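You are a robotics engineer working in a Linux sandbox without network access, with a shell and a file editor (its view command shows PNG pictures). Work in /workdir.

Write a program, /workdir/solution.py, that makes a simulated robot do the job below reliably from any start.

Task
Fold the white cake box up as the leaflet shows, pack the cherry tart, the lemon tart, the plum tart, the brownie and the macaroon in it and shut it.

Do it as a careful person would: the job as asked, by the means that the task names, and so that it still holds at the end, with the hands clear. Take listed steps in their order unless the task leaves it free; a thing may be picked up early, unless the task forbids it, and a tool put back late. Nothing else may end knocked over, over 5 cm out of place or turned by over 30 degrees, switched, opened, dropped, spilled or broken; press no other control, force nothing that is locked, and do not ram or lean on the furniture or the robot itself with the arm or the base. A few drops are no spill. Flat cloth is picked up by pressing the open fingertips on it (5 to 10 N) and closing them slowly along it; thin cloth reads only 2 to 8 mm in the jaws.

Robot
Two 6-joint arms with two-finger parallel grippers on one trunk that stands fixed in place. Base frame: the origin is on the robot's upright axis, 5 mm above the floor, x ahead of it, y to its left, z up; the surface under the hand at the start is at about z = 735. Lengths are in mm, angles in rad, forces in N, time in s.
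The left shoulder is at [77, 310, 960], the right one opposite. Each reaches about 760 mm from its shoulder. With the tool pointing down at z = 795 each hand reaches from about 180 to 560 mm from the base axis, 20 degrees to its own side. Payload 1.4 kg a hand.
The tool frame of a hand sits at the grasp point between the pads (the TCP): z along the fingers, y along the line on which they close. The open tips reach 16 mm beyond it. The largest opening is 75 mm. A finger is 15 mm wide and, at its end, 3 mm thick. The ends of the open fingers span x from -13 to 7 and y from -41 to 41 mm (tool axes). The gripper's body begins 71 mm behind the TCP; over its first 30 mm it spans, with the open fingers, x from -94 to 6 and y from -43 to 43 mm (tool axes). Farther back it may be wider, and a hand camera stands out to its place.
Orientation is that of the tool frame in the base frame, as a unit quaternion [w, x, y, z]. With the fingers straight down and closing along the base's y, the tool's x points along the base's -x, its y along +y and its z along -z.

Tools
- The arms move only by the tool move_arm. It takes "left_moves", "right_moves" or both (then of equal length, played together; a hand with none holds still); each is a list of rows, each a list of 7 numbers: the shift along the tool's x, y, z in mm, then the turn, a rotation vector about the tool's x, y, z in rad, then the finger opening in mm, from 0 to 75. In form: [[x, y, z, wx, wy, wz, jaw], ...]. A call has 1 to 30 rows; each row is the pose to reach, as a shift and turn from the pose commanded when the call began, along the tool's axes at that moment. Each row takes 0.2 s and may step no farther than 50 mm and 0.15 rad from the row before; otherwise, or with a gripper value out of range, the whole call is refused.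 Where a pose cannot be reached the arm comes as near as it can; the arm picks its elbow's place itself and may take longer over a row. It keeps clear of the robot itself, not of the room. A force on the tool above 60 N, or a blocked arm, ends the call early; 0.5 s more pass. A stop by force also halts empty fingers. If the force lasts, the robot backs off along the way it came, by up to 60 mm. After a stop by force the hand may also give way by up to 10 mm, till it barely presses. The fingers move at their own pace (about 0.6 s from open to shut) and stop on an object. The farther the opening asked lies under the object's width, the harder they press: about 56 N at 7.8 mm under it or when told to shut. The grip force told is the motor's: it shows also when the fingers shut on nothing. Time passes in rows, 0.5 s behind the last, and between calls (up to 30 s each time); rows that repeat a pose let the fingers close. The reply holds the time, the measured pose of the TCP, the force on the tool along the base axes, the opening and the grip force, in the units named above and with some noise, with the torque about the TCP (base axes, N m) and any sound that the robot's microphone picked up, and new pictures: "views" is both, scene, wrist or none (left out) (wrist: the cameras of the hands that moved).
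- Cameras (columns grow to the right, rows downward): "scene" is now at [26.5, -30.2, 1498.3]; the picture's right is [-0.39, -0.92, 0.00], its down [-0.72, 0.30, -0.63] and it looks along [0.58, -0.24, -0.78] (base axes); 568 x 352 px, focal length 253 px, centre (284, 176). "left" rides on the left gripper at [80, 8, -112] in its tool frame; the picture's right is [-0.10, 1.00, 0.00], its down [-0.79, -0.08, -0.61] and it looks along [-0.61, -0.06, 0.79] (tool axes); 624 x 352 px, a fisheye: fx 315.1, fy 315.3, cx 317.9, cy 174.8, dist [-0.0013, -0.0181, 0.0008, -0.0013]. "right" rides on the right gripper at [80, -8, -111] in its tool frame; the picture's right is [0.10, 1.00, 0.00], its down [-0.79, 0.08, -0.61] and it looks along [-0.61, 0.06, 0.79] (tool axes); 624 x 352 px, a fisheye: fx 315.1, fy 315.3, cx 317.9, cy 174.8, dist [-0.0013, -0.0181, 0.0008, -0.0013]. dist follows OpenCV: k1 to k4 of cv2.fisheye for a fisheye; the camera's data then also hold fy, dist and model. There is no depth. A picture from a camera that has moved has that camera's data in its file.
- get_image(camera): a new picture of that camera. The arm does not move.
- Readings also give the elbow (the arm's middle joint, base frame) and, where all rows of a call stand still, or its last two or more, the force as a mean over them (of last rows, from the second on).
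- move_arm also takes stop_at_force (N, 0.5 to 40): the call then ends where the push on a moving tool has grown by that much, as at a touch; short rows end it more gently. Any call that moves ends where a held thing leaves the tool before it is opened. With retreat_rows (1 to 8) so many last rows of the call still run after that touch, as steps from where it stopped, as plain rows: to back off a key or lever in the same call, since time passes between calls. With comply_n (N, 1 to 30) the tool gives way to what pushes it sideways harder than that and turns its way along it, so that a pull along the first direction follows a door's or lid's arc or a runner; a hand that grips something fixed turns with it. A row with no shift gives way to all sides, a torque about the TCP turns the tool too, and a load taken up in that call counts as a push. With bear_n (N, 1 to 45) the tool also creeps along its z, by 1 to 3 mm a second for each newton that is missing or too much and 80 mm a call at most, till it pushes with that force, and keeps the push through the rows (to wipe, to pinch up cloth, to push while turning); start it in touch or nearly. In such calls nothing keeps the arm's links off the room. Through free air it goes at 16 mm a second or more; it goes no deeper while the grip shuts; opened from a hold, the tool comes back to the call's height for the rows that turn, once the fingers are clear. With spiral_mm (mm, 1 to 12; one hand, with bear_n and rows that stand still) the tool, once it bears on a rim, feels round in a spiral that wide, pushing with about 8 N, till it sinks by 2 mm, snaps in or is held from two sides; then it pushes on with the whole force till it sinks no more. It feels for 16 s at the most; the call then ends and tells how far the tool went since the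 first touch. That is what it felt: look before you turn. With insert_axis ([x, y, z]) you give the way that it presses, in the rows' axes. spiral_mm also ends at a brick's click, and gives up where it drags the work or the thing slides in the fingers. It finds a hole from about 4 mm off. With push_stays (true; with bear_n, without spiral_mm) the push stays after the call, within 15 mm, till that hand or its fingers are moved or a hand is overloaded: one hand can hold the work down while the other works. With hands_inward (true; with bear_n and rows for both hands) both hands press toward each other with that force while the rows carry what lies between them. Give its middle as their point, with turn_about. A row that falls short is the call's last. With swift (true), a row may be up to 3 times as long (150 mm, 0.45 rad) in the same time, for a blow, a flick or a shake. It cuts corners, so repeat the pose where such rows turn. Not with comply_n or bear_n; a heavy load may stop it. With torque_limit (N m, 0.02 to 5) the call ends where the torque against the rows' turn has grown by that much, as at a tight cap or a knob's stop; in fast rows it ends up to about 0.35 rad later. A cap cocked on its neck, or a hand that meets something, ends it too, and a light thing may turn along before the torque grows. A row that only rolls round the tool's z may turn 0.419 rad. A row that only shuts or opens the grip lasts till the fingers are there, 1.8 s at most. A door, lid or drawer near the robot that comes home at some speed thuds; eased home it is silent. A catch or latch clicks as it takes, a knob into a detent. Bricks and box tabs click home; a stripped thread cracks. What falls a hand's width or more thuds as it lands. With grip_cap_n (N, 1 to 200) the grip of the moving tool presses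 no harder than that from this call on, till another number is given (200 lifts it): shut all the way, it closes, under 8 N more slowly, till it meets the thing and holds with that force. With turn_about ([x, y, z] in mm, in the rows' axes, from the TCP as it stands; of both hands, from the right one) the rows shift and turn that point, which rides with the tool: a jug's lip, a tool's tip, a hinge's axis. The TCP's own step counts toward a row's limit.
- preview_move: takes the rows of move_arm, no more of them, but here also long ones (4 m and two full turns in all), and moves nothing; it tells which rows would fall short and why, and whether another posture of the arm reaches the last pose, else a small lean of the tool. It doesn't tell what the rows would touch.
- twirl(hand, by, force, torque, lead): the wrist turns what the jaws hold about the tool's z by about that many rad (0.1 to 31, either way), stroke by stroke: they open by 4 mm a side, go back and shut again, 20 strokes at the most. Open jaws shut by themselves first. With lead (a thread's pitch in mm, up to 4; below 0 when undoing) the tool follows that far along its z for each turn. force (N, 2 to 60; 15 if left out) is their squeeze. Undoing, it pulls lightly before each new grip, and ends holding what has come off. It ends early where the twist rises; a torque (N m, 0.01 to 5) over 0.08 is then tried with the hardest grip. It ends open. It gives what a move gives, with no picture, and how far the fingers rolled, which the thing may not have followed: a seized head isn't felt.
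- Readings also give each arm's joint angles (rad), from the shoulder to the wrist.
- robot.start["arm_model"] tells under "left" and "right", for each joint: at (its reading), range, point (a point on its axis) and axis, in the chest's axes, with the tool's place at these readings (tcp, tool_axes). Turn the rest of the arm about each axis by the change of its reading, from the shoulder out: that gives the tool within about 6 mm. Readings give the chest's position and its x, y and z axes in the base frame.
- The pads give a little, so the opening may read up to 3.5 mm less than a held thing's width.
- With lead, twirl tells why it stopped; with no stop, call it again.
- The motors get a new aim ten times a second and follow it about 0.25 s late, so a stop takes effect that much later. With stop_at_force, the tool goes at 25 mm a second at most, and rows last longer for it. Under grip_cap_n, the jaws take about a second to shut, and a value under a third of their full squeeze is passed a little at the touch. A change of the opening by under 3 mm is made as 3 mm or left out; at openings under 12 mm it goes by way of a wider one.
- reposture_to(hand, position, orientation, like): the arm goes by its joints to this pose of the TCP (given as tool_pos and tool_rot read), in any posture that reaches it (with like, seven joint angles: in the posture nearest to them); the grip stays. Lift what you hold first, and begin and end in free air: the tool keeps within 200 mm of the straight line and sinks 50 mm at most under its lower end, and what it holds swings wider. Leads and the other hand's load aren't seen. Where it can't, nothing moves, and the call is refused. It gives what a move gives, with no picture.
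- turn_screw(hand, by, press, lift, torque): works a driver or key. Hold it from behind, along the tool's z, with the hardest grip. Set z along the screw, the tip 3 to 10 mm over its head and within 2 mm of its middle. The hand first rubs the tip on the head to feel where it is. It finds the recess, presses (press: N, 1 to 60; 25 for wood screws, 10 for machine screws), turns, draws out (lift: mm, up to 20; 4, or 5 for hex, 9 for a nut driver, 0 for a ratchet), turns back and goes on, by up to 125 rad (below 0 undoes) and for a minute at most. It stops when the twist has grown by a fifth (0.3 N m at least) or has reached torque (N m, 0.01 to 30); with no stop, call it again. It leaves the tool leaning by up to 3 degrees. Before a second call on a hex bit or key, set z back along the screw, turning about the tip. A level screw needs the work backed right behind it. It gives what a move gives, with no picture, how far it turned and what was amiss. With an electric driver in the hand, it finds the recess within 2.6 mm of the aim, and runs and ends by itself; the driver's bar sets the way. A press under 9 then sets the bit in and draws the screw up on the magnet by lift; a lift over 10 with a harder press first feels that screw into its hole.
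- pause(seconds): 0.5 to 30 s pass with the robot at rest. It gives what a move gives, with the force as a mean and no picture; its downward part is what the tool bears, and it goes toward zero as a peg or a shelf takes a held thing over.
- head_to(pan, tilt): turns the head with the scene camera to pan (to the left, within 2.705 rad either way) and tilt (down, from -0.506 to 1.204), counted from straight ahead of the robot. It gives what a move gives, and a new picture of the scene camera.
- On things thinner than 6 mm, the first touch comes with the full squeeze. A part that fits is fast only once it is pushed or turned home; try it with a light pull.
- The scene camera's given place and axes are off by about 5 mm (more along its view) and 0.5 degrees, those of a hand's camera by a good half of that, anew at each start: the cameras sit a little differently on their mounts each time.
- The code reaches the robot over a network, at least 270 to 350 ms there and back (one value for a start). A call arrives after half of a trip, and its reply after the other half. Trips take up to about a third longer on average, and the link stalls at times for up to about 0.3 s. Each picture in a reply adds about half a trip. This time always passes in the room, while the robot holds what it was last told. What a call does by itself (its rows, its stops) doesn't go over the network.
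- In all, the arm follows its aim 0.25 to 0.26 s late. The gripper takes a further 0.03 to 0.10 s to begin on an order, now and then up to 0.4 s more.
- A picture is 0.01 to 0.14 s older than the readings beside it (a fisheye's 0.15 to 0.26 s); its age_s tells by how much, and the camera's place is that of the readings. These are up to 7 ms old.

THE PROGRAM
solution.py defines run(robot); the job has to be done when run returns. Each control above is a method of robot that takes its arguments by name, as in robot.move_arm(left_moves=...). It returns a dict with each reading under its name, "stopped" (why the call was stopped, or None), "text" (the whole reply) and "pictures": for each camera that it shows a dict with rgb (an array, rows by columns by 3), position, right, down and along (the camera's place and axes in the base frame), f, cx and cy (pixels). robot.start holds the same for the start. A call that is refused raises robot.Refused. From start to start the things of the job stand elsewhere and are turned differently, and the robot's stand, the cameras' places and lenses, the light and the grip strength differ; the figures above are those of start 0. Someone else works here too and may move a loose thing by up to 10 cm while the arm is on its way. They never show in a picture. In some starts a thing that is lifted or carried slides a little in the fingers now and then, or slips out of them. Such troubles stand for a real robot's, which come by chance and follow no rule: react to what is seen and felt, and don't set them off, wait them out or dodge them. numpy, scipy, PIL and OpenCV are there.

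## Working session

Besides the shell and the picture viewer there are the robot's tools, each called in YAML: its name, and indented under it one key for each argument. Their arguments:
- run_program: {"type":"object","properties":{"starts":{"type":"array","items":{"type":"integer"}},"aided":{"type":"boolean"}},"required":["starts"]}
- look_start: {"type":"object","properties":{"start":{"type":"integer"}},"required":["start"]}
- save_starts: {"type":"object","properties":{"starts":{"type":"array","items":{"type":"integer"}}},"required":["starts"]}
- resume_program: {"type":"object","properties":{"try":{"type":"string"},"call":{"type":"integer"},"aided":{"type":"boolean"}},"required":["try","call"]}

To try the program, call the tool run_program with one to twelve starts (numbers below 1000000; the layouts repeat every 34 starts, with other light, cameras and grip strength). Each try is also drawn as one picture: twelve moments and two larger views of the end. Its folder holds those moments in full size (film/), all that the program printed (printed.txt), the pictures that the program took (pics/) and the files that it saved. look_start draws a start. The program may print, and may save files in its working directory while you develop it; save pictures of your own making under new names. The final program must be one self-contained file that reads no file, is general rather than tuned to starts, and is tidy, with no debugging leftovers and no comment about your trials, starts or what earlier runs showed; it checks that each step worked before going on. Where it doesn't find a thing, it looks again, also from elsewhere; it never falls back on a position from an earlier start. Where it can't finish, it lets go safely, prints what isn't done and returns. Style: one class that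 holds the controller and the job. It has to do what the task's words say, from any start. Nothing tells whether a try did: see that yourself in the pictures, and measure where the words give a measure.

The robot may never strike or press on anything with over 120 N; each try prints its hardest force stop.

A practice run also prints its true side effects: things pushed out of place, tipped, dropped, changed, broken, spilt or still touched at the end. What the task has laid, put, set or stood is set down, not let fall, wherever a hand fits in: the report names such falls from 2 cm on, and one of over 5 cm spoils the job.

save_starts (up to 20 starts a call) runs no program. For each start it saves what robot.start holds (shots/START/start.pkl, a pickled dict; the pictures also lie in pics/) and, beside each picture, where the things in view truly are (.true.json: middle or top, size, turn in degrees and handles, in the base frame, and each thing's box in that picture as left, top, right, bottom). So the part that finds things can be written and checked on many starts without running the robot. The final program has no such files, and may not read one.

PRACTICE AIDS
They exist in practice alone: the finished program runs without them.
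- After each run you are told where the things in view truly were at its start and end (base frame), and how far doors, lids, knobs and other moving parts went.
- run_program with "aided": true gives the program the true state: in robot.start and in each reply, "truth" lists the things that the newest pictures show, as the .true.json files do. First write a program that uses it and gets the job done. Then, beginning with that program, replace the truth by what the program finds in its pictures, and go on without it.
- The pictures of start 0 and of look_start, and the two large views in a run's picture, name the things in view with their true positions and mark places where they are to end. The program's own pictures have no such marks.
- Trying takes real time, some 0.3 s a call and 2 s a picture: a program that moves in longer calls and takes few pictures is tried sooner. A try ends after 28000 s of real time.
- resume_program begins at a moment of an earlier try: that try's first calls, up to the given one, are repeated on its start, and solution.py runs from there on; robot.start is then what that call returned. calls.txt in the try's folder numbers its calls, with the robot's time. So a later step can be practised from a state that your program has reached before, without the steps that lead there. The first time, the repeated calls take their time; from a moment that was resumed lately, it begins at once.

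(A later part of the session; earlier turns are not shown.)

run_program:
  starts: [130,134,135,138,139,140,141,142,143,144,145,146]
  aided: true

```text
start 130: the program ran to its end; ended at 1469 s after 355 calls; force stops 0; side effects: none; picture: runs/169_start130/film.png
truly, at the start (base frame, mm): white cake box middle [420.0, -83.0, 749.0], turned -165.0 degrees; cherry tart middle [314.0, 300.0, 771.0], turned 163.0 degrees; white cake box inside top [421.0, -85.0, 751.0], turned -165.0 degrees; lemon tart middle [390.0, 276.0, 771.0], turned -160.0 degrees; plum tart middle [466.0, 252.0, 771.0], turned -123.0 degrees; brownie middle [325.0, 218.0, 772.0], turned 171.0 degrees; macaroon middle [411.0, 191.0, 772.0], turned 163.0 degrees; white cake box right front ear middle [279.0, -9.0, 749.0], turned to 0.0 degrees (shut 90.0, open 0.0); white cake box right side middle [307.0, -114.0, 749.0], turned to 0.0 degrees (shut 90.0, open 0.0); white cake box front wall middle [392.0, 21.0, 749.0], turned to -0.0 degrees (shut 90.0, open 0.0); white cake box wall top middle [386.0, 44.0, 749.0], turned to -0.0 degrees (shut 90.0, open 0.0); white cake box inner wall middle [379.0, 66.0, 749.0], turned to 0.0 degrees (shut 90.0, open 0.0); cooling board middle [379.0, 241.0, 754.0], turned -107.0 degrees; white cake box right back ear middle [336.0, -217.0, 749.0], turned to 0.0 degrees (shut 90.0, open 0.0); white cake box left front ear middle [504.0, 53.0, 749.0], turned to 0.0 degrees (shut 90.0, open 0.0); white cake box back wall middle [449.0, -186.0, 749.0], turned to -0.0 degrees (shut 90.0, open 0.0)
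truly, at the end (base frame, mm): white cake box middle [420.0, -64.0, 749.0], turned -178.0 degrees; white cake box inside top [420.0, -66.0, 751.0], turned -178.0 degrees; cooling board middle [379.0, 241.0, 754.0], turned -107.0 degrees; white cake box right back ear middle [350.0, -150.0, 770.0], turned to 89.3 degrees (shut 90.0, open 0.0); white cake box back wall middle [423.0, -152.0, 770.0], turned to 87.0 degrees (shut 90.0, open 0.0)
truly, parts that move: white cake box right front ear turns from 90 (shut) to 0 (open) degrees: 0 at the start, -9.6 to 149.1 on the way, 89.5 at the end; white cake box right side turns from 90 (shut) to 0 (open) degrees: 0 at the start, 0 to 140 on the way, 89.5 at the end; white cake box front wall turns from 90 (shut) to 0 (open) degrees: -0 at the start, -1.1 to 91.1 on the way, 89.3 at the end; white cake box wall top turns from 90 (shut) to 0 (open) degrees: -0 at the start, -0.1 to 120.1 on the way, 92.2 at the end; white cake box inner wall turns from 90 (shut) to 0 (open) degrees: 0 at the start, -1 to 111.1 on the way, 88.5 at the end; white cake box right back ear turns from 90 (shut) to 0 (open) degrees: 0 at the start, -9.6 to 167.5 on the way, 89.3 at the end; white cake box left front ear turns from 90 (shut) to 0 (open) degrees: 0 at the start, -20.7 to 150.2 on the way, 89.5 at the end; white cake box back wall turns from 90 (shut) to 0 (open) degrees: -0 at the start, -3.1 to 90.7 on the way, 87 at the end
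The box is folded, packed and shut.

start 134: the program ran to its end; ended at 1622 s after 392 calls; force stops 1, the hardest at 60 N; side effects: brownie broken; picture: runs/169_start134/film.png
truly, at the start (base frame, mm): white cake box middle [437.0, -155.0, 745.0], turned -154.0 degrees; cherry tart middle [516.0, 118.0, 767.0], turned 8.0 degrees; white cake box inside top [438.0, -157.0, 747.0], turned -154.0 degrees; lemon tart middle [436.0, 108.0, 767.0], turned 45.0 degrees; plum tart middle [357.0, 98.0, 767.0], turned 82.0 degrees; brownie middle [470.0, 187.0, 768.0], turned 16.0 degrees; macaroon middle [381.0, 176.0, 768.0], turned 8.0 degrees; white cake box right front ear middle [284.0, -110.0, 745.0], turned to 0.0 degrees (shut 90.0, open 0.0); cooling board middle [431.0, 144.0, 750.0], turned 98.0 degrees; white cake box front wall middle [389.0, -59.0, 745.0], turned to -0.0 degrees (shut 90.0, open 0.0); white cake box wall top middle [379.0, -38.0, 745.0], turned to -0.0 degrees (shut 90.0, open 0.0); white cake box inner wall middle [368.0, -17.0, 745.0], turned to 0.0 degrees (shut 90.0, open 0.0); white cake box right side middle [332.0, -208.0, 745.0], turned to 0.0 degrees (shut 90.0, open 0.0); white cake box left front ear middle [493.0, -6.0, 745.0], turned to 0.0 degrees (shut 90.0, open 0.0); white cake box right back ear middle [380.0, -303.0, 745.0], turned to 0.0 degrees (shut 90.0, open 0.0); white cake box left side middle [542.0, -103.0, 745.0], turned to 0.0 degrees (shut 90.0, open 0.0)
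truly, at the end (base frame, mm): white cake box middle [419.0, -98.0, 745.0], turned 170.0 degrees; cherry tart middle [458.0, -137.0, 758.0], turned -35.0 degrees; white cake box inside top [419.0, -99.0, 747.0], turned 170.0 degrees; lemon tart middle [476.0, -80.0, 758.0], turned 16.0 degrees; plum tart middle [363.0, -116.0, 758.0], turned 63.0 degrees; brownie middle [378.0, -55.0, 759.0], turned -59.0 degrees; macaroon middle [421.0, -102.0, 759.0], turned 8.0 degrees; white cake box lid middle [405.0, -176.0, 855.0], turned to 56.4 degrees (shut 90.0, open 0.0); white cake box right lid wing middle [317.0, -144.0, 852.0], turned to 90.7 degrees (shut 90.0, open 0.0); white cake box lid flap middle [413.0, -131.0, 936.0], turned to 46.8 degrees (shut 90.0, open 0.0); white cake box right back ear middle [331.0, -167.0, 767.0], turned to 87.9 degrees (shut 90.0, open 0.0); white cake box back wall middle [401.0, -194.0, 762.0], turned to 55.5 degrees (shut 90.0, open 0.0); white cake box left lid wing middle [498.0, -177.0, 852.0], turned to 90.3 degrees (shut 90.0, open 0.0); white cake box left back ear middle [476.0, -194.0, 766.0], turned to 88.0 degrees (shut 90.0, open 0.0)
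truly, parts that move: white cake box right front ear turns from 90 (shut) to 0 (open) degrees: 0 at the start, -16.7 to 150.2 on the way, 91.4 at the end; white cake box front wall turns from 90 (shut) to 0 (open) degrees: -0 at the start, -0.1 to 91.2 on the way, 48.3 at the end; white cake box wall top turns from 90 (shut) to 0 (open) degrees: -0 at the start, -0 to 126.5 on the way, 66.1 at the end; white cake box inner wall turns from 90 (shut) to 0 (open) degrees: 0 at the start, 0 to 109.8 on the way, 54.8 at the end; white cake box right side turns from 90 (shut) to 0 (open) degrees: 0 at the start, 0 to 143.8 on the way, 87.4 at the end; white cake box left front ear turns from 90 (shut) to 0 (open) degrees: 0 at the start, -24.8 to 144.3 on the way, 85.4 at the end; white cake box right back ear turns from 90 (shut) to 0 (open) degrees: 0 at the start, -17 to 172 on the way, 87.9 at the end; white cake box left side turns from 90 (shut) to 0 (open) degrees: 0 at the start, 0 to 147 on the way, 88.5 at the end
Not done: shut the lid.

start 135: the program ran to its end; ended at 1586 s after 368 calls; force stops 0; side effects: none; picture: runs/169_start135/film.png
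truly, at the start (base frame, mm): white cake box middle [479.0, -208.0, 740.0], turned 158.0 degrees; cherry tart middle [729.0, 100.0, 761.0], turned 14.0 degrees; white cake box inside top [479.0, -209.0, 742.0], turned 158.0 degrees; lemon tart middle [651.0, 82.0, 761.0], turned 51.0 degrees; plum tart middle [573.0, 64.0, 761.0], turned 88.0 degrees; brownie middle [677.0, 164.0, 763.0], turned 22.0 degrees; macaroon middle [589.0, 144.0, 763.0], turned 14.0 degrees; white cake box right side middle [371.0, -163.0, 740.0], turned to 0.0 degrees (shut 90.0, open 0.0); white cake box right back ear middle [331.0, -262.0, 740.0], turned to 0.0 degrees (shut 90.0, open 0.0); white cake box right front ear middle [413.0, -63.0, 740.0], turned to 0.0 degrees (shut 90.0, open 0.0); white cake box back wall middle [438.0, -307.0, 740.0], turned to -0.0 degrees (shut 90.0, open 0.0); white cake box right lid wing middle [299.0, -363.0, 740.0], turned to 0.0 degrees (shut 90.0, open 0.0); white cake box front wall middle [520.0, -109.0, 740.0], turned to -0.0 degrees (shut 90.0, open 0.0); white cake box wall top middle [529.0, -87.0, 740.0], turned to -0.0 degrees (shut 90.0, open 0.0); white cake box inner wall middle [538.0, -65.0, 740.0], turned to 0.0 degrees (shut 90.0, open 0.0); cooling board middle [642.0, 118.0, 745.0], turned 104.0 degrees
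truly, at the end (base frame, mm): white cake box middle [421.0, -107.0, 740.0], turned -176.0 degrees; cherry tart middle [738.0, 90.0, 761.0], turned 4.0 degrees; white cake box inside top [421.0, -109.0, 742.0], turned -176.0 degrees; lemon tart middle [645.0, 82.0, 761.0], turned 51.0 degrees; plum tart middle [567.0, 64.0, 761.0], turned 88.0 degrees; brownie middle [672.0, 164.0, 763.0], turned 21.0 degrees; macaroon middle [584.0, 144.0, 763.0], turned 13.0 degrees; white cake box lid flap middle [440.0, -374.0, 854.0], turned to 55.9 degrees (shut 90.0, open 0.0); white cake box right lid wing middle [343.0, -302.0, 814.0], turned to 92.2 degrees (shut 90.0, open 0.0); white cake box lid middle [435.0, -301.0, 799.0], turned to -1.1 degrees (shut 90.0, open 0.0); white cake box right back ear middle [354.0, -196.0, 761.0], turned to 89.0 degrees (shut 90.0, open 0.0); white cake box left lid wing middle [526.0, -289.0, 814.0], turned to 90.0 degrees (shut 90.0, open 0.0); white cake box back wall middle [428.0, -212.0, 750.0], turned to 29.5 degrees (shut 90.0, open 0.0)
truly, parts that move: white cake box right side turns from 90 (shut) to 0 (open) degrees: 0 at the start, 0 to 141.6 on the way, 89.9 at the end; white cake box right back ear turns from 90 (shut) to 0 (open) degrees: 0 at the start, -15.9 to 172 on the way, 89 at the end; white cake box right front ear turns from 90 (shut) to 0 (open) degrees: 0 at the start, -15.9 to 146.5 on the way, 89.5 at the end; white cake box back wall turns from 90 (shut) to 0 (open) degrees: -0 at the start, -1.6 to 71.3 on the way, 29.5 at the end; white cake box right lid wing turns from 90 (shut) to 0 (open) degrees: 0 at the start, 0 to 162.8 on the way, 92.2 at the end; white cake box front wall turns from 90 (shut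) to 0 (open) degrees: -0 at the start, -0.1 to 90.4 on the way, 89.3 at the end; white cake box wall top turns from 90 (shut) to 0 (open) degrees: -0 at the start, -0.1 to 127.3 on the way, 91.9 at the end; white cake box inner wall turns from 90 (shut) to 0 (open) degrees: 0 at the start, -1.2 to 109.4 on the way, 87.2 at the end
Not done: pack the cherry tart, pack the lemon tart, pack the plum tart, pack the brownie, pack the macaroon, shut the lid.

start 138: the program ran to its end; ended at 1198 s after 292 calls; force stops 0; side effects: none; picture: runs/169_start138/film.png
truly, at the start (base frame, mm): white cake box middle [365.0, -83.0, 747.0], turned -158.0 degrees; cherry tart middle [521.0, 304.0, 768.0], turned 77.0 degrees; white cake box inside top [366.0, -84.0, 748.0], turned -158.0 degrees; lemon tart middle [503.0, 226.0, 768.0], turned 114.0 degrees; plum tart middle [484.0, 148.0, 768.0], turned 151.0 degrees; brownie middle [440.0, 286.0, 769.0], turned 85.0 degrees; macaroon middle [419.0, 199.0, 770.0], turned 77.0 degrees; white cake box right front ear middle [216.0, -26.0, 747.0], turned to 0.0 degrees (shut 90.0, open 0.0); white cake box right side middle [257.0, -127.0, 747.0], turned to 0.0 degrees (shut 90.0, open 0.0); white cake box front wall middle [325.0, 17.0, 747.0], turned to -0.0 degrees (shut 90.0, open 0.0); white cake box wall top middle [316.0, 39.0, 747.0], turned to -0.0 degrees (shut 90.0, open 0.0); white cake box inner wall middle [307.0, 60.0, 747.0], turned to 0.0 degrees (shut 90.0, open 0.0); white cake box right back ear middle [297.0, -225.0, 747.0], turned to 0.0 degrees (shut 90.0, open 0.0); white cake box back wall middle [406.0, -182.0, 747.0], turned to -0.0 degrees (shut 90.0, open 0.0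); white cake box left front ear middle [433.0, 62.0, 747.0], turned to 0.0 degrees (shut 90.0, open 0.0); white cake box left side middle [474.0, -39.0, 747.0], turned to 0.0 degrees (shut 90.0, open 0.0)
truly, at the end (base frame, mm): white cake box middle [422.0, -82.0, 747.0], turned -175.0 degrees; white cake box inside top [422.0, -83.0, 748.0], turned -175.0 degrees; white cake box right back ear middle [356.0, -171.0, 767.0], turned to 89.3 degrees (shut 90.0, open 0.0); cooling board middle [466.0, 234.0, 751.0], turned 167.0 degrees; white cake box back wall middle [430.0, -169.0, 768.0], turned to 87.4 degrees (shut 90.0, open 0.0)
truly, parts that move: white cake box right front ear turns from 90 (shut) to 0 (open) degrees: 0 at the start, -18.5 to 148.8 on the way, 89.5 at the end; white cake box right side turns from 90 (shut) to 0 (open) degrees: 0 at the start, 0 to 143.5 on the way, 89.8 at the end; white cake box front wall turns from 90 (shut) to 0 (open) degrees: -0 at the start, -0.1 to 91.1 on the way, 89.3 at the end; white cake box wall top turns from 90 (shut) to 0 (open) degrees: -0 at the start, -0.1 to 121.6 on the way, 90.5 at the end; white cake box inner wall turns from 90 (shut) to 0 (open) degrees: 0 at the start, -1.2 to 109.7 on the way, 88.6 at the end; white cake box right back ear turns from 90 (shut) to 0 (open) degrees: 0 at the start, -18.6 to 172 on the way, 89.3 at the end; white cake box back wall turns from 90 (shut) to 0 (open) degrees: -0 at the start, -0.1 to 90.8 on the way, 87.4 at the end; white cake box left front ear turns from 90 (shut) to 0 (open) degrees: 0 at the start, -27.8 to 149.5 on the way, 89.5 at the end
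The box is folded, packed and shut.

start 139: the program ran to its end; ended at 1323 s after 329 calls; force stops 1, the hardest at 60 N; side effects: none; picture: runs/169_start139/film.png
truly, at the start (base frame, mm): white cake box middle [359.0, -301.0, 733.0], turned -158.0 degrees; cherry tart middle [356.0, 164.0, 754.0], turned 152.0 degrees; white cake box inside top [360.0, -302.0, 734.0], turned -158.0 degrees; lemon tart middle [426.0, 126.0, 754.0], turned -171.0 degrees; plum tart middle [496.0, 88.0, 754.0], turned -134.0 degrees; brownie middle [352.0, 82.0, 755.0], turned 160.0 degrees; macaroon middle [431.0, 39.0, 756.0], turned 152.0 degrees; cooling board middle [409.0, 94.0, 737.0], turned -118.0 degrees; white cake box inner wall middle [301.0, -158.0, 733.0], turned to 0.0 degrees (shut 90.0, open 0.0); white cake box wall top middle [310.0, -179.0, 733.0], turned to 0.0 degrees (shut 90.0, open 0.0); white cake box front wall middle [319.0, -202.0, 733.0], turned to -0.1 degrees (shut 90.0, open 0.0); white cake box right front ear middle [210.0, -244.0, 733.0], turned to -0.0 degrees (shut 90.0, open 0.0); white cake box left front ear middle [426.0, -156.0, 733.0], turned to -0.0 degrees (shut 90.0, open 0.0); white cake box right side middle [251.0, -345.0, 733.0], turned to -0.0 degrees (shut 90.0, open 0.0); white cake box left side middle [468.0, -257.0, 733.0], turned to -0.0 degrees (shut 90.0, open 0.0); white cake box back wall middle [400.0, -400.0, 733.0], turned to -0.0 degrees (shut 90.0, open 0.0)
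truly, at the end (base frame, mm): white cake box middle [428.0, -118.0, 733.0], turned 177.0 degrees; white cake box inside top [427.0, -119.0, 734.0], turned 177.0 degrees; white cake box right back ear middle [350.0, -197.0, 753.0], turned to 89.3 degrees (shut 90.0, open 0.0); white cake box back wall middle [423.0, -205.0, 753.0], turned to 87.1 degrees (shut 90.0, open 0.0); white cake box right lid wing middle [335.0, -118.0, 755.0], turned to 89.0 degrees (shut 90.0, open 0.0); white cake box right side middle [331.0, -113.0, 753.0], turned to 89.6 degrees (shut 90.0, open 0.0)
truly, parts that move: white cake box inner wall turns from 90 (shut) to 0 (open) degrees: 0 at the start, -1.2 to 109.5 on the way, 87.4 at the end; white cake box wall top turns from 90 (shut) to 0 (open) degrees: 0 at the start, -0.1 to 122.9 on the way, 91.6 at the end; white cake box front wall turns from 90 (shut) to 0 (open) degrees: -0.1 at the start, -0.1 to 91.1 on the way, 89.3 at the end; white cake box right front ear turns from 90 (shut) to 0 (open) degrees: -0 at the start, -22.3 to 134.9 on the way, 89.5 at the end; white cake box left front ear turns from 90 (shut) to 0 (open) degrees: -0 at the start, -21.3 to 153.8 on the way, 89.5 at the end; white cake box right side turns from 90 (shut) to 0 (open) degrees: -0 at the start, -0 to 144 on the way, 89.6 at the end; white cake box left side turns from 90 (shut) to 0 (open) degrees: -0 at the start, -0 to 143.8 on the way, 89.6 at the end; white cake box back wall turns from 90 (shut) to 0 (open) degrees: -0 at the start, -0.4 to 90.8 on the way, 87.1 at the end
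The box is folded, packed and shut.

start 140: the program ran to its end; ended at 1384 s after 346 calls; force stops 0; side effects: brownie broken; picture: runs/169_start140/film.png
truly, at the start (base frame, mm): white cake box middle [488.0, -15.0, 742.0], turned 171.0 degrees; cherry tart middle [450.0, 364.0, 763.0], turned 177.0 degrees; white cake box inside top [488.0, -17.0, 743.0], turned 171.0 degrees; lemon tart middle [530.0, 359.0, 763.0], turned -146.0 degrees; plum tart middle [609.0, 355.0, 763.0], turned -109.0 degrees; brownie middle [481.0, 288.0, 764.0], turned -175.0 degrees; macaroon middle [571.0, 282.0, 765.0], turned 177.0 degrees; white cake box right side middle [372.0, 4.0, 742.0], turned to 0.0 degrees (shut 90.0, open 0.0); white cake box right back ear middle [355.0, -102.0, 742.0], turned to 0.0 degrees (shut 90.0, open 0.0); white cake box right front ear middle [390.0, 111.0, 742.0], turned to 0.0 degrees (shut 90.0, open 0.0); cooling board middle [528.0, 322.0, 746.0], turned -93.0 degrees; white cake box right lid wing middle [348.0, -207.0, 742.0], turned to 0.0 degrees (shut 90.0, open 0.0); white cake box back wall middle [471.0, -121.0, 742.0], turned to -0.0 degrees (shut 90.0, open 0.0); white cake box inner wall middle [513.0, 137.0, 742.0], turned to 0.0 degrees (shut 90.0, open 0.0); white cake box front wall middle [505.0, 91.0, 742.0], turned to -0.0 degrees (shut 90.0, open 0.0); white cake box wall top middle [509.0, 114.0, 742.0], turned to -0.0 degrees (shut 90.0, open 0.0)
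truly, at the end (base frame, mm): white cake box middle [427.0, -53.0, 742.0], turned -168.0 degrees; white cake box inside top [427.0, -55.0, 743.0], turned -168.0 degrees; cooling board middle [528.0, 322.0, 746.0], turned -93.0 degrees; white cake box right back ear middle [372.0, -150.0, 762.0], turned to 89.4 degrees (shut 90.0, open 0.0)
truly, parts that move: white cake box right side turns from 90 (shut) to 0 (open) degrees: 0 at the start, 0 to 148.4 on the way, 89.5 at the end; white cake box right back ear turns from 90 (shut) to 0 (open) degrees: 0 at the start, -28.6 to 172 on the way, 89.4 at the end; white cake box right front ear turns from 90 (shut) to 0 (open) degrees: 0 at the start, -28.2 to 148.2 on the way, 89.5 at the end; white cake box right lid wing turns from 90 (shut) to 0 (open) degrees: 0 at the start, 0 to 166.4 on the way, 89.4 at the end; white cake box back wall turns from 90 (shut) to 0 (open) degrees: -0 at the start, -0.1 to 90.7 on the way, 87.6 at the end; white cake box inner wall turns from 90 (shut) to 0 (open) degrees: 0 at the start, -1.1 to 108.3 on the way, 87.5 at the end; white cake box front wall turns from 90 (shut) to 0 (open) degrees: -0 at the start, -0.1 to 90.8 on the way, 89.3 at the end; white cake box wall top turns from 90 (shut) to 0 (open) degrees: -0 at the start, -0 to 121.8 on the way, 91.6 at the end
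The box is folded, packed and shut.

start 141: the program ran to its end; ended at 1247 s after 331 calls; force stops 0; side effects: plum tart broken; plum tart was let fall 4 cm into its place; picture: runs/169_start141/film.png
truly, at the start (base frame, mm): white cake box middle [427.0, -176.0, 751.0], turned -161.0 degrees; cherry tart middle [368.0, 200.0, 773.0], turned 180.0 degrees; white cake box inside top [427.0, -177.0, 753.0], turned -161.0 degrees; lemon tart middle [448.0, 199.0, 773.0], turned -143.0 degrees; plum tart middle [528.0, 198.0, 773.0], turned -106.0 degrees; brownie middle [403.0, 125.0, 774.0], turned -172.0 degrees; macaroon middle [493.0, 124.0, 774.0], turned 180.0 degrees; white cake box right front ear middle [281.0, -111.0, 751.0], turned to 0.0 degrees (shut 90.0, open 0.0); white cake box front wall middle [392.0, -74.0, 751.0], turned to -0.0 degrees (shut 90.0, open 0.0); white cake box wall top middle [384.0, -52.0, 751.0], turned to -0.0 degrees (shut 90.0, open 0.0); white cake box inner wall middle [376.0, -30.0, 751.0], turned to 0.0 degrees (shut 90.0, open 0.0); white cake box right side middle [316.0, -214.0, 751.0], turned to 0.0 degrees (shut 90.0, open 0.0); cooling board middle [448.0, 162.0, 756.0], turned -90.0 degrees; white cake box left front ear middle [502.0, -35.0, 751.0], turned to 0.0 degrees (shut 90.0, open 0.0); white cake box right back ear middle [351.0, -315.0, 751.0], turned to 0.0 degrees (shut 90.0, open 0.0); white cake box left side middle [537.0, -138.0, 751.0], turned to 0.0 degrees (shut 90.0, open 0.0)
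truly, at the end (base frame, mm): white cake box middle [412.0, -78.0, 751.0], turned -176.0 degrees; white cake box inside top [413.0, -80.0, 753.0], turned -176.0 degrees; white cake box right back ear middle [346.0, -167.0, 772.0], turned to 89.3 degrees (shut 90.0, open 0.0); white cake box back wall middle [419.0, -165.0, 772.0], turned to 87.1 degrees (shut 90.0, open 0.0)
truly, parts that move: white cake box right front ear turns from 90 (shut) to 0 (open) degrees: 0 at the start, -19.4 to 148 on the way, 89.5 at the end; white cake box front wall turns from 90 (shut) to 0 (open) degrees: -0 at the start, -0.1 to 90.8 on the way, 89.3 at the end; white cake box wall top turns from 90 (shut) to 0 (open) degrees: -0 at the start, -0.1 to 122.2 on the way, 91.1 at the end; white cake box inner wall turns from 90 (shut) to 0 (open) degrees: 0 at the start, -1.1 to 109.2 on the way, 87.9 at the end; white cake box right side turns from 90 (shut) to 0 (open) degrees: 0 at the start, 0 to 143 on the way, 89.7 at the end; white cake box left front ear turns from 90 (shut) to 0 (open) degrees: 0 at the start, -21.1 to 146.8 on the way, 89.5 at the end; white cake box right back ear turns from 90 (shut) to 0 (open) degrees: 0 at the start, -19.4 to 172 on the way, 89.3 at the end; white cake box left side turns from 90 (shut) to 0 (open) degrees: 0 at the start, 0 to 143.5 on the way, 89.5 at the end
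The box is folded, packed and shut.

start 142: the program ran to its end; ended at 1216 s after 290 calls; force stops 0; side effects: none; picture: runs/169_start142/film.png
truly, at the start (base frame, mm): white cake box middle [469.0, -120.0, 745.0], turned -170.0 degrees; cherry tart middle [451.0, 229.0, 767.0], turned -153.0 degrees; white cake box inside top [469.0, -121.0, 747.0], turned -170.0 degrees; lemon tart middle [523.0, 265.0, 767.0], turned -116.0 degrees; plum tart middle [594.0, 300.0, 767.0], turned -79.0 degrees; brownie middle [516.0, 178.0, 768.0], turned -145.0 degrees; macaroon middle [597.0, 218.0, 768.0], turned -153.0 degrees; white cake box right front ear middle [335.0, -33.0, 745.0], turned to 0.0 degrees (shut 90.0, open 0.0); white cake box right side middle [354.0, -140.0, 745.0], turned to 0.0 degrees (shut 90.0, open 0.0); white cake box front wall middle [450.0, -14.0, 745.0], turned to -0.0 degrees (shut 90.0, open 0.0); white cake box wall top middle [446.0, 10.0, 745.0], turned to -0.0 degrees (shut 90.0, open 0.0); white cake box inner wall middle [442.0, 33.0, 745.0], turned to 0.0 degrees (shut 90.0, open 0.0); cooling board middle [539.0, 232.0, 750.0], turned -63.0 degrees; white cake box right back ear middle [373.0, -245.0, 745.0], turned to 0.0 degrees (shut 90.0, open 0.0); white cake box back wall middle [488.0, -225.0, 745.0], turned to -0.0 degrees (shut 90.0, open 0.0); white cake box left front ear middle [565.0, 8.0, 745.0], turned to 0.0 degrees (shut 90.0, open 0.0)
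truly, at the end (base frame, mm): white cake box middle [422.0, -112.0, 745.0], turned -175.0 degrees; white cake box inside top [422.0, -114.0, 747.0], turned -175.0 degrees; white cake box right back ear middle [356.0, -202.0, 766.0], turned to 89.3 degrees (shut 90.0, open 0.0); white cake box back wall middle [430.0, -199.0, 766.0], turned to 87.4 degrees (shut 90.0, open 0.0); white cake box right lid wing middle [331.0, -125.0, 767.0], turned to 89.3 degrees (shut 90.0, open 0.0); white cake box right side middle [326.0, -120.0, 766.0], turned to 89.5 degrees (shut 90.0, open 0.0)
truly, parts that move: white cake box right front ear turns from 90 (shut) to 0 (open) degrees: 0 at the start, -26.8 to 148.6 on the way, 89.5 at the end; white cake box right side turns from 90 (shut) to 0 (open) degrees: 0 at the start, 0 to 147.8 on the way, 89.5 at the end; white cake box front wall turns from 90 (shut) to 0 (open) degrees: -0 at the start, -0.1 to 90.8 on the way, 89.3 at the end; white cake box wall top turns from 90 (shut) to 0 (open) degrees: -0 at the start, -0 to 123.8 on the way, 91.1 at the end; white cake box inner wall turns from 90 (shut) to 0 (open) degrees: 0 at the start, -1.2 to 108.6 on the way, 88.1 at the end; white cake box right back ear turns from 90 (shut) to 0 (open) degrees: 0 at the start, -27.2 to 172 on the way, 89.3 at the end; white cake box back wall turns from 90 (shut) to 0 (open) degrees: -0 at the start, -0.2 to 90.8 on the way, 87.4 at the end; white cake box left front ear turns from 90 (shut) to 0 (open) degrees: 0 at the start, -20.7 to 147.9 on the way, 89.5 at the end
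The box is folded, packed and shut.

start 143: the program ran to its end; ended at 1528 s after 363 calls; force stops 1, the hardest at 60 N; side effects: none; picture: runs/169_start143/film.png
truly, at the start (base frame, mm): white cake box middle [479.0, -308.0, 739.0], turned 160.0 degrees; cherry tart middle [716.0, 109.0, 760.0], turned 78.0 degrees; white cake box inside top [478.0, -309.0, 740.0], turned 160.0 degrees; lemon tart middle [697.0, 31.0, 760.0], turned 115.0 degrees; plum tart middle [679.0, -47.0, 760.0], turned 152.0 degrees; brownie middle [635.0, 91.0, 761.0], turned 86.0 degrees; macaroon middle [615.0, 3.0, 762.0], turned 78.0 degrees; white cake box right side middle [369.0, -267.0, 739.0], turned to 0.0 degrees (shut 90.0, open 0.0); white cake box right front ear middle [407.0, -165.0, 739.0], turned to 0.0 degrees (shut 90.0, open 0.0); white cake box right back ear middle [332.0, -367.0, 739.0], turned to 0.0 degrees (shut 90.0, open 0.0); white cake box front wall middle [516.0, -207.0, 739.0], turned to -0.0 degrees (shut 90.0, open 0.0); white cake box wall top middle [524.0, -185.0, 739.0], turned to -0.0 degrees (shut 90.0, open 0.0); white cake box back wall middle [441.0, -408.0, 739.0], turned to -0.0 degrees (shut 90.0, open 0.0); white cake box inner wall middle [533.0, -163.0, 739.0], turned to 0.0 degrees (shut 90.0, open 0.0); white cake box right lid wing middle [304.0, -469.0, 739.0], turned to 0.0 degrees (shut 90.0, open 0.0); white cake box left side middle [588.0, -349.0, 739.0], turned to 0.0 degrees (shut 90.0, open 0.0)
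truly, at the end (base frame, mm): white cake box middle [436.0, -100.0, 739.0], turned -175.0 degrees; white cake box inside top [437.0, -102.0, 740.0], turned -175.0 degrees; white cake box right back ear middle [371.0, -190.0, 759.0], turned to 89.3 degrees (shut 90.0, open 0.0); white cake box back wall middle [445.0, -188.0, 759.0], turned to 87.1 degrees (shut 90.0, open 0.0)
truly, parts that move: white cake box right side turns from 90 (shut) to 0 (open) degrees: 0 at the start, 0 to 145.6 on the way, 89.6 at the end; white cake box right front ear turns from 90 (shut) to 0 (open) degrees: 0 at the start, -26.6 to 149.6 on the way, 89.5 at the end; white cake box right back ear turns from 90 (shut) to 0 (open) degrees: 0 at the start, -26.6 to 172 on the way, 89.3 at the end; white cake box front wall turns from 90 (shut) to 0 (open) degrees: -0 at the start, -0.2 to 91.1 on the way, 89.3 at the end; white cake box wall top turns from 90 (shut) to 0 (open) degrees: -0 at the start, -0.1 to 122.8 on the way, 92.7 at the end; white cake box back wall turns from 90 (shut) to 0 (open) degrees: -0 at the start, -0.1 to 90.7 on the way, 87.1 at the end; white cake box inner wall turns from 90 (shut) to 0 (open) degrees: 0 at the start, -1.1 to 109.6 on the way, 86.4 at the end; white cake box right lid wing turns from 90 (shut) to 0 (open) degrees: 0 at the start, 0 to 164.1 on the way, 89.8 at the end
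The box is folded, packed and shut.

start 144: the program ran to its end; ended at 1274 s after 314 calls; force stops 0; side effects: none; picture: runs/169_start144/film.png
truly, at the start (base frame, mm): white cake box middle [514.0, -183.0, 751.0], turned 151.0 degrees; cherry tart middle [535.0, 235.0, 772.0], turned 88.0 degrees; white cake box inside top [514.0, -184.0, 752.0], turned 151.0 degrees; lemon tart middle [531.0, 155.0, 772.0], turned 125.0 degrees; plum tart middle [527.0, 75.0, 772.0], turned 162.0 degrees; brownie middle [459.0, 203.0, 773.0], turned 96.0 degrees; macaroon middle [454.0, 113.0, 774.0], turned 88.0 degrees; white cake box right side middle [412.0, -126.0, 751.0], turned to 0.0 degrees (shut 90.0, open 0.0); white cake box right back ear middle [361.0, -220.0, 751.0], turned to 0.0 degrees (shut 90.0, open 0.0); white cake box right front ear middle [465.0, -31.0, 751.0], turned to 0.0 degrees (shut 90.0, open 0.0); white cake box right lid wing middle [318.0, -316.0, 751.0], turned to 0.0 degrees (shut 90.0, open 0.0); white cake box back wall middle [463.0, -277.0, 751.0], turned to -0.0 degrees (shut 90.0, open 0.0); white cake box front wall middle [566.0, -89.0, 751.0], turned to -0.0 degrees (shut 90.0, open 0.0); white cake box lid middle [413.0, -366.0, 751.0], turned to 0.0 degrees (shut 90.0, open 0.0); white cake box wall top middle [578.0, -68.0, 751.0], turned to -0.0 degrees (shut 90.0, open 0.0); white cake box inner wall middle [589.0, -48.0, 751.0], turned to 0.0 degrees (shut 90.0, open 0.0)
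truly, at the end (base frame, mm): white cake box middle [425.0, -108.0, 751.0], turned -176.0 degrees; white cake box inside top [425.0, -110.0, 752.0], turned -176.0 degrees; white cake box right back ear middle [357.0, -197.0, 771.0], turned to 89.4 degrees (shut 90.0, open 0.0); white cake box back wall middle [431.0, -195.0, 771.0], turned to 88.7 degrees (shut 90.0, open 0.0); white cake box right lid wing middle [333.0, -118.0, 773.0], turned to 89.0 degrees (shut 90.0, open 0.0); white cake box right side middle [328.0, -115.0, 771.0], turned to 89.4 degrees (shut 90.0, open 0.0)
truly, parts that move: white cake box right side turns from 90 (shut) to 0 (open) degrees: 0 at the start, 0 to 147 on the way, 89.4 at the end; white cake box right back ear turns from 90 (shut) to 0 (open) degrees: 0 at the start, -25.7 to 172 on the way, 89.4 at the end; white cake box right front ear turns from 90 (shut) to 0 (open) degrees: 0 at the start, -25.3 to 147 on the way, 89.5 at the end; white cake box right lid wing turns from 90 (shut) to 0 (open) degrees: 0 at the start, 0 to 164.5 on the way, 89 at the end; white cake box back wall turns from 90 (shut) to 0 (open) degrees: -0 at the start, -0.1 to 90.8 on the way, 88.7 at the end; white cake box front wall turns from 90 (shut) to 0 (open) degrees: -0 at the start, -0.1 to 91.2 on the way, 89.3 at the end; white cake box lid turns from 90 (shut) to 0 (open) degrees: 0 at the start, -0.3 to 93.6 on the way, 93.6 at the end; white cake box wall top turns from 90 (shut) to 0 (open) degrees: -0 at the start, -0 to 122.2 on the way, 91.1 at the end
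The box is folded, packed and shut.

start 145: the program ran to its end; ended at 1413 s after 362 calls; force stops 1, the hardest at 60 N; side effects: cherry tart broken; lemon tart broken; lemon tart was dropped, not set down; cherry tart was dropped, not set down; cherry tart was let fall 6 cm into its place; lemon tart was let fall 5 cm into its place; picture: runs/169_start145/film.png
truly, at the start (base frame, mm): white cake box middle [487.0, -250.0, 750.0], turned 11.0 degrees; cherry tart middle [608.0, 114.0, 771.0], turned -7.0 degrees; white cake box inside top [487.0, -248.0, 752.0], turned 11.0 degrees; lemon tart middle [529.0, 125.0, 771.0], turned 30.0 degrees; plum tart middle [450.0, 135.0, 771.0], turned 67.0 degrees; brownie middle [582.0, 193.0, 773.0], turned 1.0 degrees; macaroon middle [493.0, 204.0, 773.0], turned -7.0 degrees; white cake box left lid wing middle [341.0, -62.0, 750.0], turned to 0.0 degrees (shut 90.0, open 0.0); white cake box left back ear middle [352.0, -168.0, 750.0], turned to 0.0 degrees (shut 90.0, open 0.0); white cake box lid middle [447.0, -44.0, 750.0], turned to 0.0 degrees (shut 90.0, open 0.0); white cake box back wall middle [467.0, -145.0, 750.0], turned to -0.0 degrees (shut 90.0, open 0.0); white cake box left side middle [372.0, -272.0, 750.0], turned to -0.0 degrees (shut 90.0, open 0.0); white cake box lid flap middle [428.0, 51.0, 750.0], turned to 0.1 degrees (shut 90.0, open 0.0); white cake box right lid wing middle [552.0, -21.0, 750.0], turned to 0.0 degrees (shut 90.0, open 0.0); white cake box right back ear middle [581.0, -123.0, 750.0], turned to 0.0 degrees (shut 90.0, open 0.0); white cake box left front ear middle [393.0, -379.0, 750.0], turned to -0.0 degrees (shut 90.0, open 0.0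)
truly, at the end (base frame, mm): white cake box middle [475.0, -87.0, 750.0], turned 167.0 degrees; white cake box inside top [474.0, -89.0, 752.0], turned 167.0 degrees
truly, parts that move: white cake box left lid wing turns from 90 (shut) to 0 (open) degrees: 0 at the start, 0 to 166.4 on the way, 90.4 at the end; white cake box left back ear turns from 90 (shut) to 0 (open) degrees: 0 at the start, -21.6 to 172 on the way, 89.3 at the end; white cake box lid turns from 90 (shut) to 0 (open) degrees: 0 at the start, -2.2 to 94.7 on the way, 94.7 at the end; white cake box back wall turns from 90 (shut) to 0 (open) degrees: -0 at the start, -0.4 to 90.8 on the way, 87.6 at the end; white cake box left side turns from 90 (shut) to 0 (open) degrees: -0 at the start, -0 to 143.7 on the way, 89.5 at the end; white cake box lid flap turns from 90 (shut) to 0 (open) degrees: 0.1 at the start, 0 to 121.7 on the way, 84.9 at the end; white cake box right lid wing turns from 90 (shut) to 0 (open) degrees: 0 at the start, 0 to 165.4 on the way, 89.3 at the end; white cake box right back ear turns from 90 (shut) to 0 (open) degrees: 0 at the start, -17.2 to 172 on the way, 89.4 at the end
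The box is folded, packed and shut.

start 146: the program ran to its end; ended at 1148 s after 288 calls; force stops 0; side effects: none; picture: runs/169_start146/film.png
truly, at the start (base frame, mm): white cake box middle [452.0, -123.0, 748.0], turned 157.0 degrees; cherry tart middle [595.0, 182.0, 769.0], turned 14.0 degrees; white cake box inside top [451.0, -125.0, 749.0], turned 157.0 degrees; lemon tart middle [517.0, 164.0, 769.0], turned 51.0 degrees; plum tart middle [439.0, 146.0, 769.0], turned 88.0 degrees; brownie middle [544.0, 246.0, 770.0], turned 22.0 degrees; macaroon middle [456.0, 226.0, 771.0], turned 14.0 degrees; white cake box right side middle [344.0, -78.0, 748.0], turned to 0.0 degrees (shut 90.0, open 0.0); white cake box right back ear middle [303.0, -176.0, 748.0], turned to 0.0 degrees (shut 90.0, open 0.0); white cake box right front ear middle [386.0, 23.0, 748.0], turned to 0.0 degrees (shut 90.0, open 0.0); cooling board middle [509.0, 200.0, 752.0], turned 104.0 degrees; white cake box right lid wing middle [271.0, -277.0, 748.0], turned to 0.0 degrees (shut 90.0, open 0.0); white cake box back wall middle [411.0, -222.0, 748.0], turned to -0.0 degrees (shut 90.0, open 0.0); white cake box front wall middle [493.0, -24.0, 748.0], turned to -0.0 degrees (shut 90.0, open 0.0); white cake box lid middle [371.0, -316.0, 748.0], turned to -0.0 degrees (shut 90.0, open 0.0); white cake box wall top middle [503.0, -2.0, 748.0], turned to -0.0 degrees (shut 90.0, open 0.0)
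truly, at the end (base frame, mm): white cake box middle [428.0, -79.0, 748.0], turned -174.0 degrees; white cake box inside top [428.0, -81.0, 749.0], turned -174.0 degrees; white cake box right back ear middle [363.0, -169.0, 768.0], turned to 89.3 degrees (shut 90.0, open 0.0); white cake box back wall middle [437.0, -166.0, 768.0], turned to 87.3 degrees (shut 90.0, open 0.0); cooling board middle [509.0, 200.0, 752.0], turned 104.0 degrees
truly, parts that move: white cake box right side turns from 90 (shut) to 0 (open) degrees: 0 at the start, 0 to 143.8 on the way, 89.5 at the end; white cake box right back ear turns from 90 (shut) to 0 (open) degrees: 0 at the start, -22 to 172 on the way, 89.3 at the end; white cake box right front ear turns from 90 (shut) to 0 (open) degrees: 0 at the start, -22 to 147.6 on the way, 89.5 at the end; white cake box right lid wing turns from 90 (shut) to 0 (open) degrees: 0 at the start, 0 to 166.8 on the way, 89.8 at the end; white cake box back wall turns from 90 (shut) to 0 (open) degrees: -0 at the start, -0.2 to 90.7 on the way, 87.3 at the end; white cake box front wall turns from 90 (shut) to 0 (open) degrees: -0 at the start, -0.1 to 90.8 on the way, 89.3 at the end; white cake box lid turns from 90 (shut) to 0 (open) degrees: -0 at the start, -0 to 95 on the way, 95 at the end; white cake box wall top turns from 90 (shut) to 0 (open) degrees: -0 at the start, -0 to 124.8 on the way, 92.2 at the end
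The box is folded, packed and shut.
```

```bash
cd /workdir/dev; python gq.py 169; W=150 N=10 ./sm.sh 169
```

```text
169_130 c37.4/2.2 l36.7/2.2 p37.1/2.1 b34.3/4.6 m40.6/2.5
169_134 c39.6/1.8 l39.4/2.7 p37.2/5.1 b31.2/0.6 m38.7/2.5
169_138 c40.0/4.1 l41.5/2.6 p39.7/4.2 b36.3/1.7 m40.3/5.5
169_139 c41.3/2.1 l39.2/5.1 p41.4/2.4 b32.6/3.5 m39.7/2.3
169_140 c41.8/2.7 l41.4/4.0 p42.9/2.0 b32.6/1.9 m40.7/1.8
169_141 c37.0/1.4 c35.3/1.8 l35.8/2.0 p36.4/0.7 b35.8/4.2 m38.6/1.8
169_142 c43.6/4.2 l43.6/4.0 p43.9/4.0 b37.3/2.2 m40.9/1.6
169_143 c41.6/2.4 l41.3/2.3 p39.4/4.2 b32.9/2.5 m40.2/1.7
169_144 c39.6/1.8 l39.2/1.9 p38.9/2.6 b33.5/2.7 m40.0/3.0
169_145 c36.0/0.9 l36.4/0.6 p35.0/2.6 b36.2/5.5 m39.0/2.0
169_146 c39.4/2.3 l39.6/1.9 p37.4/3.5 b32.6/3.0 m40.5/1.8
== 169_start130: slides 3
182 !! heard: click, click squeeze_home
300 FAIL the brownie is not where it was ['pack:2063', 'take:2047', 'find_near:2380', 'find_near:1919']
355 END t 1468 cpu 138
The box is folded, packed and shut.
== 169_start134: slides 4
122 !! stopped in row 17 (left hand): the force on the tool passed its limit at 60 roll_down
122 FAIL a move ended early (stopped in row 17 (left hand): the force on the tool passed its limit at 60 N (the reading ['double_wall:1561', 'roll_dow
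146 !! heard: click, click squeeze_home
180 !! stopped in row 30 (right hand): the arm was blocked; the commanded pose is bend
180 FAIL a move ended early (stopped in row 30 (right hand): the arm was blocked; the commanded pose is now the measure ['fold_flap:1264', 'stroke_fla
216 FAIL the left arm cannot reach a pose ['raise_back:1605', 'hold_down:1286', 'hover:1094', 'travel:629', 'move:463', 'aims:442']
329 FAIL the flap did not go in behind the front wall ['shut:2214', 'bring_down:2192', 'tuck:2159']
354 FAIL the lid did not go right down ['shut:2214', 'bring_down:2193', 'press_lid:2178']
383 FAIL the lid did not go right down ['shut:2214', 'bring_down:2193', 'press_lid:2178']
390 FAIL the box does not look as it should ['shut:2214', 'bring_down:2185', 'hover:1094', 'see:2345', 'see:910']
Not done: shut the lid.
== 169_start135: slides 9
204 !! heard: click, click squeeze_home
320 FAIL the cherry tart is not where it was ['pack:2063', 'take:2047', 'find_near:2380', 'find_near:1919']
331 FAIL the cherry tart is not where it was ['pack:2063', 'take:2047', 'find_near:2380', 'find_near:1919']
346 FAIL the jaws did not close on the cherry tart ['pack:2063', 'take:2042', 'close_on:2368', 'close_on:2027']
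365 FAIL the jaws did not close on the cherry tart ['pack:2063', 'take:2042', 'close_on:2368', 'close_on:2027']
368 END t 1585 cpu 271
Not done: pack the cherry tart, pack the lemon tart, pack the plum tart, pack the brownie, pack the 
== 169_start138: slides 3
141 !! heard: click, click squeeze_home
292 END t 1197 cpu 121
The box is folded, packed and shut.
== 169_start139: slides 5
137 !! stopped in row 17 (left hand): the force on the tool passed its limit at 60 roll_down
137 FAIL a move ended early (stopped in row 17 (left hand): the force on the tool passed its limit at 60 N (the reading ['double_wall:1561', 'roll_dow
164 !! heard: click, click squeeze_home
329 END t 1323 cpu 184
The box is folded, packed and shut.
== 169_start140: slides 6
142 !! heard: click, click squeeze_home
219 FAIL the back wall did not come up ['raise_back:1613']
246 FAIL the cherry tart is not where it was ['pack:2063', 'take:2047', 'find_near:2380', 'find_near:1919']
291 FAIL the jaws did not close on the brownie ['pack:2063', 'take:2042', 'close_on:2368', 'close_on:2027']
340 FAIL the lid did not go right down ['shut:2214', 'bring_down:2193', 'press_lid:2178']
346 END t 1383 cpu 131
The box is folded, packed and shut.
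== 169_start141: slides 3
129 !! heard: click, click squeeze_home
213 FAIL the cherry tart slipped out of the jaws ['pack:2067']
268 FAIL the plum tart slipped out of the jaws ['pack:2067']
331 END t 1246 cpu 153
The box is folded, packed and shut.
== 169_start142: slides 4
134 !! heard: click, click squeeze_home
231 FAIL the plum tart is not where it was ['pack:2063', 'take:2047', 'find_near:2380', 'find_near:1919']
290 END t 1215 cpu 150
The box is folded, packed and shut.
== 169_start143: slides 5
140 !! stopped in row 17 (left hand): the force on the tool passed its limit at 60 roll_down
140 FAIL a move ended early (stopped in row 17 (left hand): the force on the tool passed its limit at 60 N (the reading ['double_wall:1561', 'roll_dow
162 !! heard: click, click squeeze_home
220 FAIL the back wall did not come up ['raise_back:1613']
265 FAIL the lemon tart is not where it was ['pack:2063', 'take:2047', 'find_near:2380', 'find_near:1919']
274 FAIL the lemon tart is not where it was ['pack:2063', 'take:2047', 'find_near:2380', 'find_near:1919']
292 FAIL the lemon tart is not where it was ['pack:2077', 'find_near:2380', 'find_near:1919']
311 FAIL the plum tart is not where it was ['pack:2077', 'find_near:2380', 'find_near:1919']
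363 END t 1528 cpu 270
The box is folded, packed and shut.
== 169_start144: slides 4
128 !! stopped in row 8 (left hand): the arm was blocked (hand on something outsid roll_down
128 FAIL a move ended early (stopped in row 8 (left hand): the arm was blocked (hand on something outside); the command ['double_wall:1561', 'roll_dow
154 !! heard: click, click squeeze_home
314 END t 1274 cpu 164
The box is folded, packed and shut.
== 169_start145: slides 9
 68 !! stopped in row 6 (right hand): the force on the tool passed its limit at 60 bend
 68 FAIL a move ended early (stopped in row 6 (right hand): the force on the tool passed its limit at 60 N (the reading ['<lambda>:2230', 'fold_flap:1
169 !! heard: click, click squeeze_home
263 FAIL the cherry tart slipped out of the jaws ['pack:2067']
283 FAIL the lemon tart slipped out of the jaws ['pack:2067']
362 END t 1412 cpu 231
The box is folded, packed and shut.
== 169_start146: slides 4
129 !! heard: click, click squeeze_home
288 END t 1147 cpu 105
The box is folded, packed and shut.
```

```bash
cd /workdir/dev; cat gq.py; ls ../runs | sed 's/_start.*//' | sort -n | uniq -c | awk '{printf "%s:%s ",$2,$1}' | tail -c 400; echo; grep -n "def close_on" -A14 dbg.py; ls e_*.py | tr '\n' ' '
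```

```text
import sys,glob,re
rows={}
for pat in sys.argv[1:]:
  for d in sorted(glob.glob(f'/workdir/runs/{pat}_start*')):
    kind=None; out=[]
    for l in open(d+'/notes.txt'):
        m=re.search(r'PACK THE (\w+)',l)
        if m: kind=m[1][0].lower()
        m=re.search(r'grip (\d+) (\S+) (\S+) (\S+)$',l.strip())
        if m and kind: out.append(f'{kind}{m[3]}/{m[4]}')
    if out: print(d.split('/')[-1].replace('start',''),*out)
 105:1 106:1 107:1 108:1 109:1 110:1 111:1 112:1 113:1 114:1 115:1 116:1 117:1 118:1 119:1 120:6 121:1 122:1 123:1 124:6 125:1 126:1 127:1 128:12 129:1 130:1 131:12 132:1 133:3 134:12 135:12 136:4 137:3 138:1 139:1 140:1 141:1 142:1 143:8 144:1 145:1 146:1 147:3 148:12 149:1 150:1 151:1 152:1 153:1 154:1 155:2 156:1 157:1 158:1 159:12 160:1 161:1 162:5 163:3 164:4 165:1 166:1 167:12 168:12 169:12 
70:    def close_on(s,h,kind,way):
71-        n=s.ncall; super().close_on(h,kind,way); s.say('  grip',s.ncall-n,f'{s.goal[h].jaw:.1f}',s.reading[h+'_gripper_width'],s.reading[h+'_grasp_force'])
72-    def slide_grip(s,path):
73-        g,p=super().slide_grip(path); len(path)>2 and s.say('  grip',short(g),len(p),'of',len(path)); return g,p
74-    def failed(s,step,t):
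75-        s.say('FAIL',str(t)[:110],[f'{f.name}:{f.lineno}' for f in traceback.extract_tb(t.__traceback__)][1:]); s.let_go()
76-    def note_pastry(s,kind,place):
77-        super().note_pastry(kind,place); t=s.truth.get(kind)
78-        if t and s.tt[kind]==s.ncall and not FAKE(s) and s.ncall>8:
79-            e=place-[*t['centre'][:2],t['foot_top_z'][0],t['yaw']]; e[3]=(e[3]+45)%90-45 if kind=='brownie' else 0
80-            if abs(e[:3]).max()>18 or traceback.extract_stack()[-2].name=='find_near': s.say('  ',kind,'in' if kind in s.packed else 'at',place[:2].round(),'err',e.round(),'tilt',t['tilt'])
81-    def find_near(s,hand,reply,kind,place):
82-        if FAKE(s): return s.note_pastry(kind,place)
83-        super().find_near(hand,reply,kind,place)
84-    def find_pastries(s,view):
e_dent.py e_dr.py e_ear.py e_ear2.py e_flat.py e_grip.py e_l0.py e_l1.py e_mu.py e_part.py e_pr.py e_roll.py e_shut.py e_sq.py e_stub.py e_var.py e_x.py 
```

```bash
cd /workdir/dev; for r in 169_140:283:305 169_145:255:300 169_141:205:275 169_134:280:300; do IFS=: read a b c <<<$r; echo == $a; ./nt.sh $a $b $c | cut -c1-130 | grep -v " see "; done
```

```text
== 169_140
284 brownie at [485. 287.] err [4. -1. -9. 1.] tilt 0
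285 brownie at [487. 288.] err [6. 0. -11. -2.] tilt 0
290 !! stopped in row 8 (left hand): the held thing left the tool; the commanded p set_jaws
291 FAIL the jaws did not close on the brownie ['pack:2063', 'take:2042', 'close_on:2368', 'close_on:2027']
300 PACK THE BROWNIE (left (487 288 741 -87 35 0 11) (382 -33 738 -90 35 0 11)) room 47 cpu 0
303 brownie at [485. 281.] err [3. -6. -10. 3.] tilt 0
304 brownie at [483. 282.] err [1. -5. -10. 1.] tilt 0
== 169_145
256 cherry tart at [616. 127.] err [8. 13. -9. 0.] tilt 0
257 cherry tart at [618. 127.] err [10. 13. -10. 0.] tilt 0
261 !! stopped in row 8 (left hand): the held thing left the tool; the commanded p set_jaws
262 grip 4 36.3 36.0 0.9
263 FAIL the cherry tart slipped out of the jaws ['pack:2067']
273 PACK THE CHERRY TART (left (618 127 751 -30 35 0 10) (528 -124 745 -45 35 0 10)) room 15 cpu 1
275 PACK THE LEMON TART (left (540 130 754 -15 35 0 10) (541 -55 745 0 35 0 10)) room 23 cpu 0
277 lemon tart at [539. 134.] err [10. 9. -6. 0.] tilt 0
278 lemon tart at [540. 134.] err [11. 9. -9. 0.] tilt 0
281 !! stopped in row 9 (left hand): the held thing left the tool; the commanded p set_jaws
282 grip 3 36.3 36.4 0.6
283 FAIL the lemon tart slipped out of the jaws ['pack:2067']
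292 PACK THE LEMON TART (left (540 134 752 -30 44 0 10) (542 -55 745 -90 44 0 10)) room 21 cpu 0
294 PACK THE PLUM TART (right (460 138 754 45 35 0 10) (447 -36 745 0 35 0 10)) room 39 cpu 1
296 plum tart at [459. 143.] err [9. 8. -6. 0.] tilt 0
297 plum tart at [461. 143.] err [11. 8. -7. 0.] tilt 0
== 169_141
206 cherry tart at [367. 202.] err [-1. 2. -3. 0.] tilt 0
207 cherry tart at [369. 201.] err [1. 1. -6. 0.] tilt 0
210 !! stopped in row 9 (left hand): the held thing left the tool; the commanded p set_jaws
211 grip 3 36.3 37.0 1.4
212 !! stopped in row 2 (left hand): the held thing left the tool; the commanded p pack
213 FAIL the cherry tart slipped out of the jaws ['pack:2067']
223 PACK THE CHERRY TART (left (369 201 756 -30 35 0 10) (467 -112 750 -60 35 0 10)) room 24 cpu 0
226 cherry tart at [368. 200.] err [1. -1. -7. 0.] tilt 0
227 cherry tart at [370. 200.] err [3. -1. -8. 0.] tilt 0
232 !! stopped in row 8 (left hand): the held thing left the tool; the commanded p set_jaws
233 grip 5 35.7 35.3 1.8
236 cherry tart in [466. -111.] err [2. -3. -5. 0.] tilt 0
236 PACK THE LEMON TART (left (454 198 759 0 25 0 10) (461 -43 750 -45 25 0 10)) room 21 cpu 0
245 lemon tart at [443. 202.] err [-5. 3. 0. 0.] tilt 0
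246 lemon tart at [444. 202.] err [-4. 3. -2. 0.] tilt 0
250 !! stopped in row 8 (left hand): the held thing left the tool; the commanded p set_jaws
251 grip 4 36.3 35.8 2.0
254 lemon tart in [461. -42.] err [-1. 3. 1. 0.] tilt 0
254 PACK THE PLUM TART (left (534 193 759 -15 25 0 10) (370 -122 750 -90 25 0 10)) room 21 cpu 0
262 plum tart at [529. 197.] err [1. -1. -6. 0.] tilt 0
263 plum tart at [531. 198.] err [3. 0. -7. 0.] tilt 0
266 !! stopped in row 8 (left hand): the held thing left the tool; the commanded p set_jaws
267 grip 3 36.3 36.4 0.7
268 FAIL the plum tart slipped out of the jaws ['pack:2067']
== 169_134
282 brownie in [374. -41.] err [13. -3. -9. 0.] tilt 0
282 PACK THE MACAROON (left (391 177 753 -15 25 0 6) (419 -77 744 0 25 0 6)) room 19 cpu 4
290 macaroon at [387. 177.] err [6. 1. -2. 0.] tilt 0
291 macaroon at [387. 177.] err [6. 1. -2. 0.] tilt 0
```

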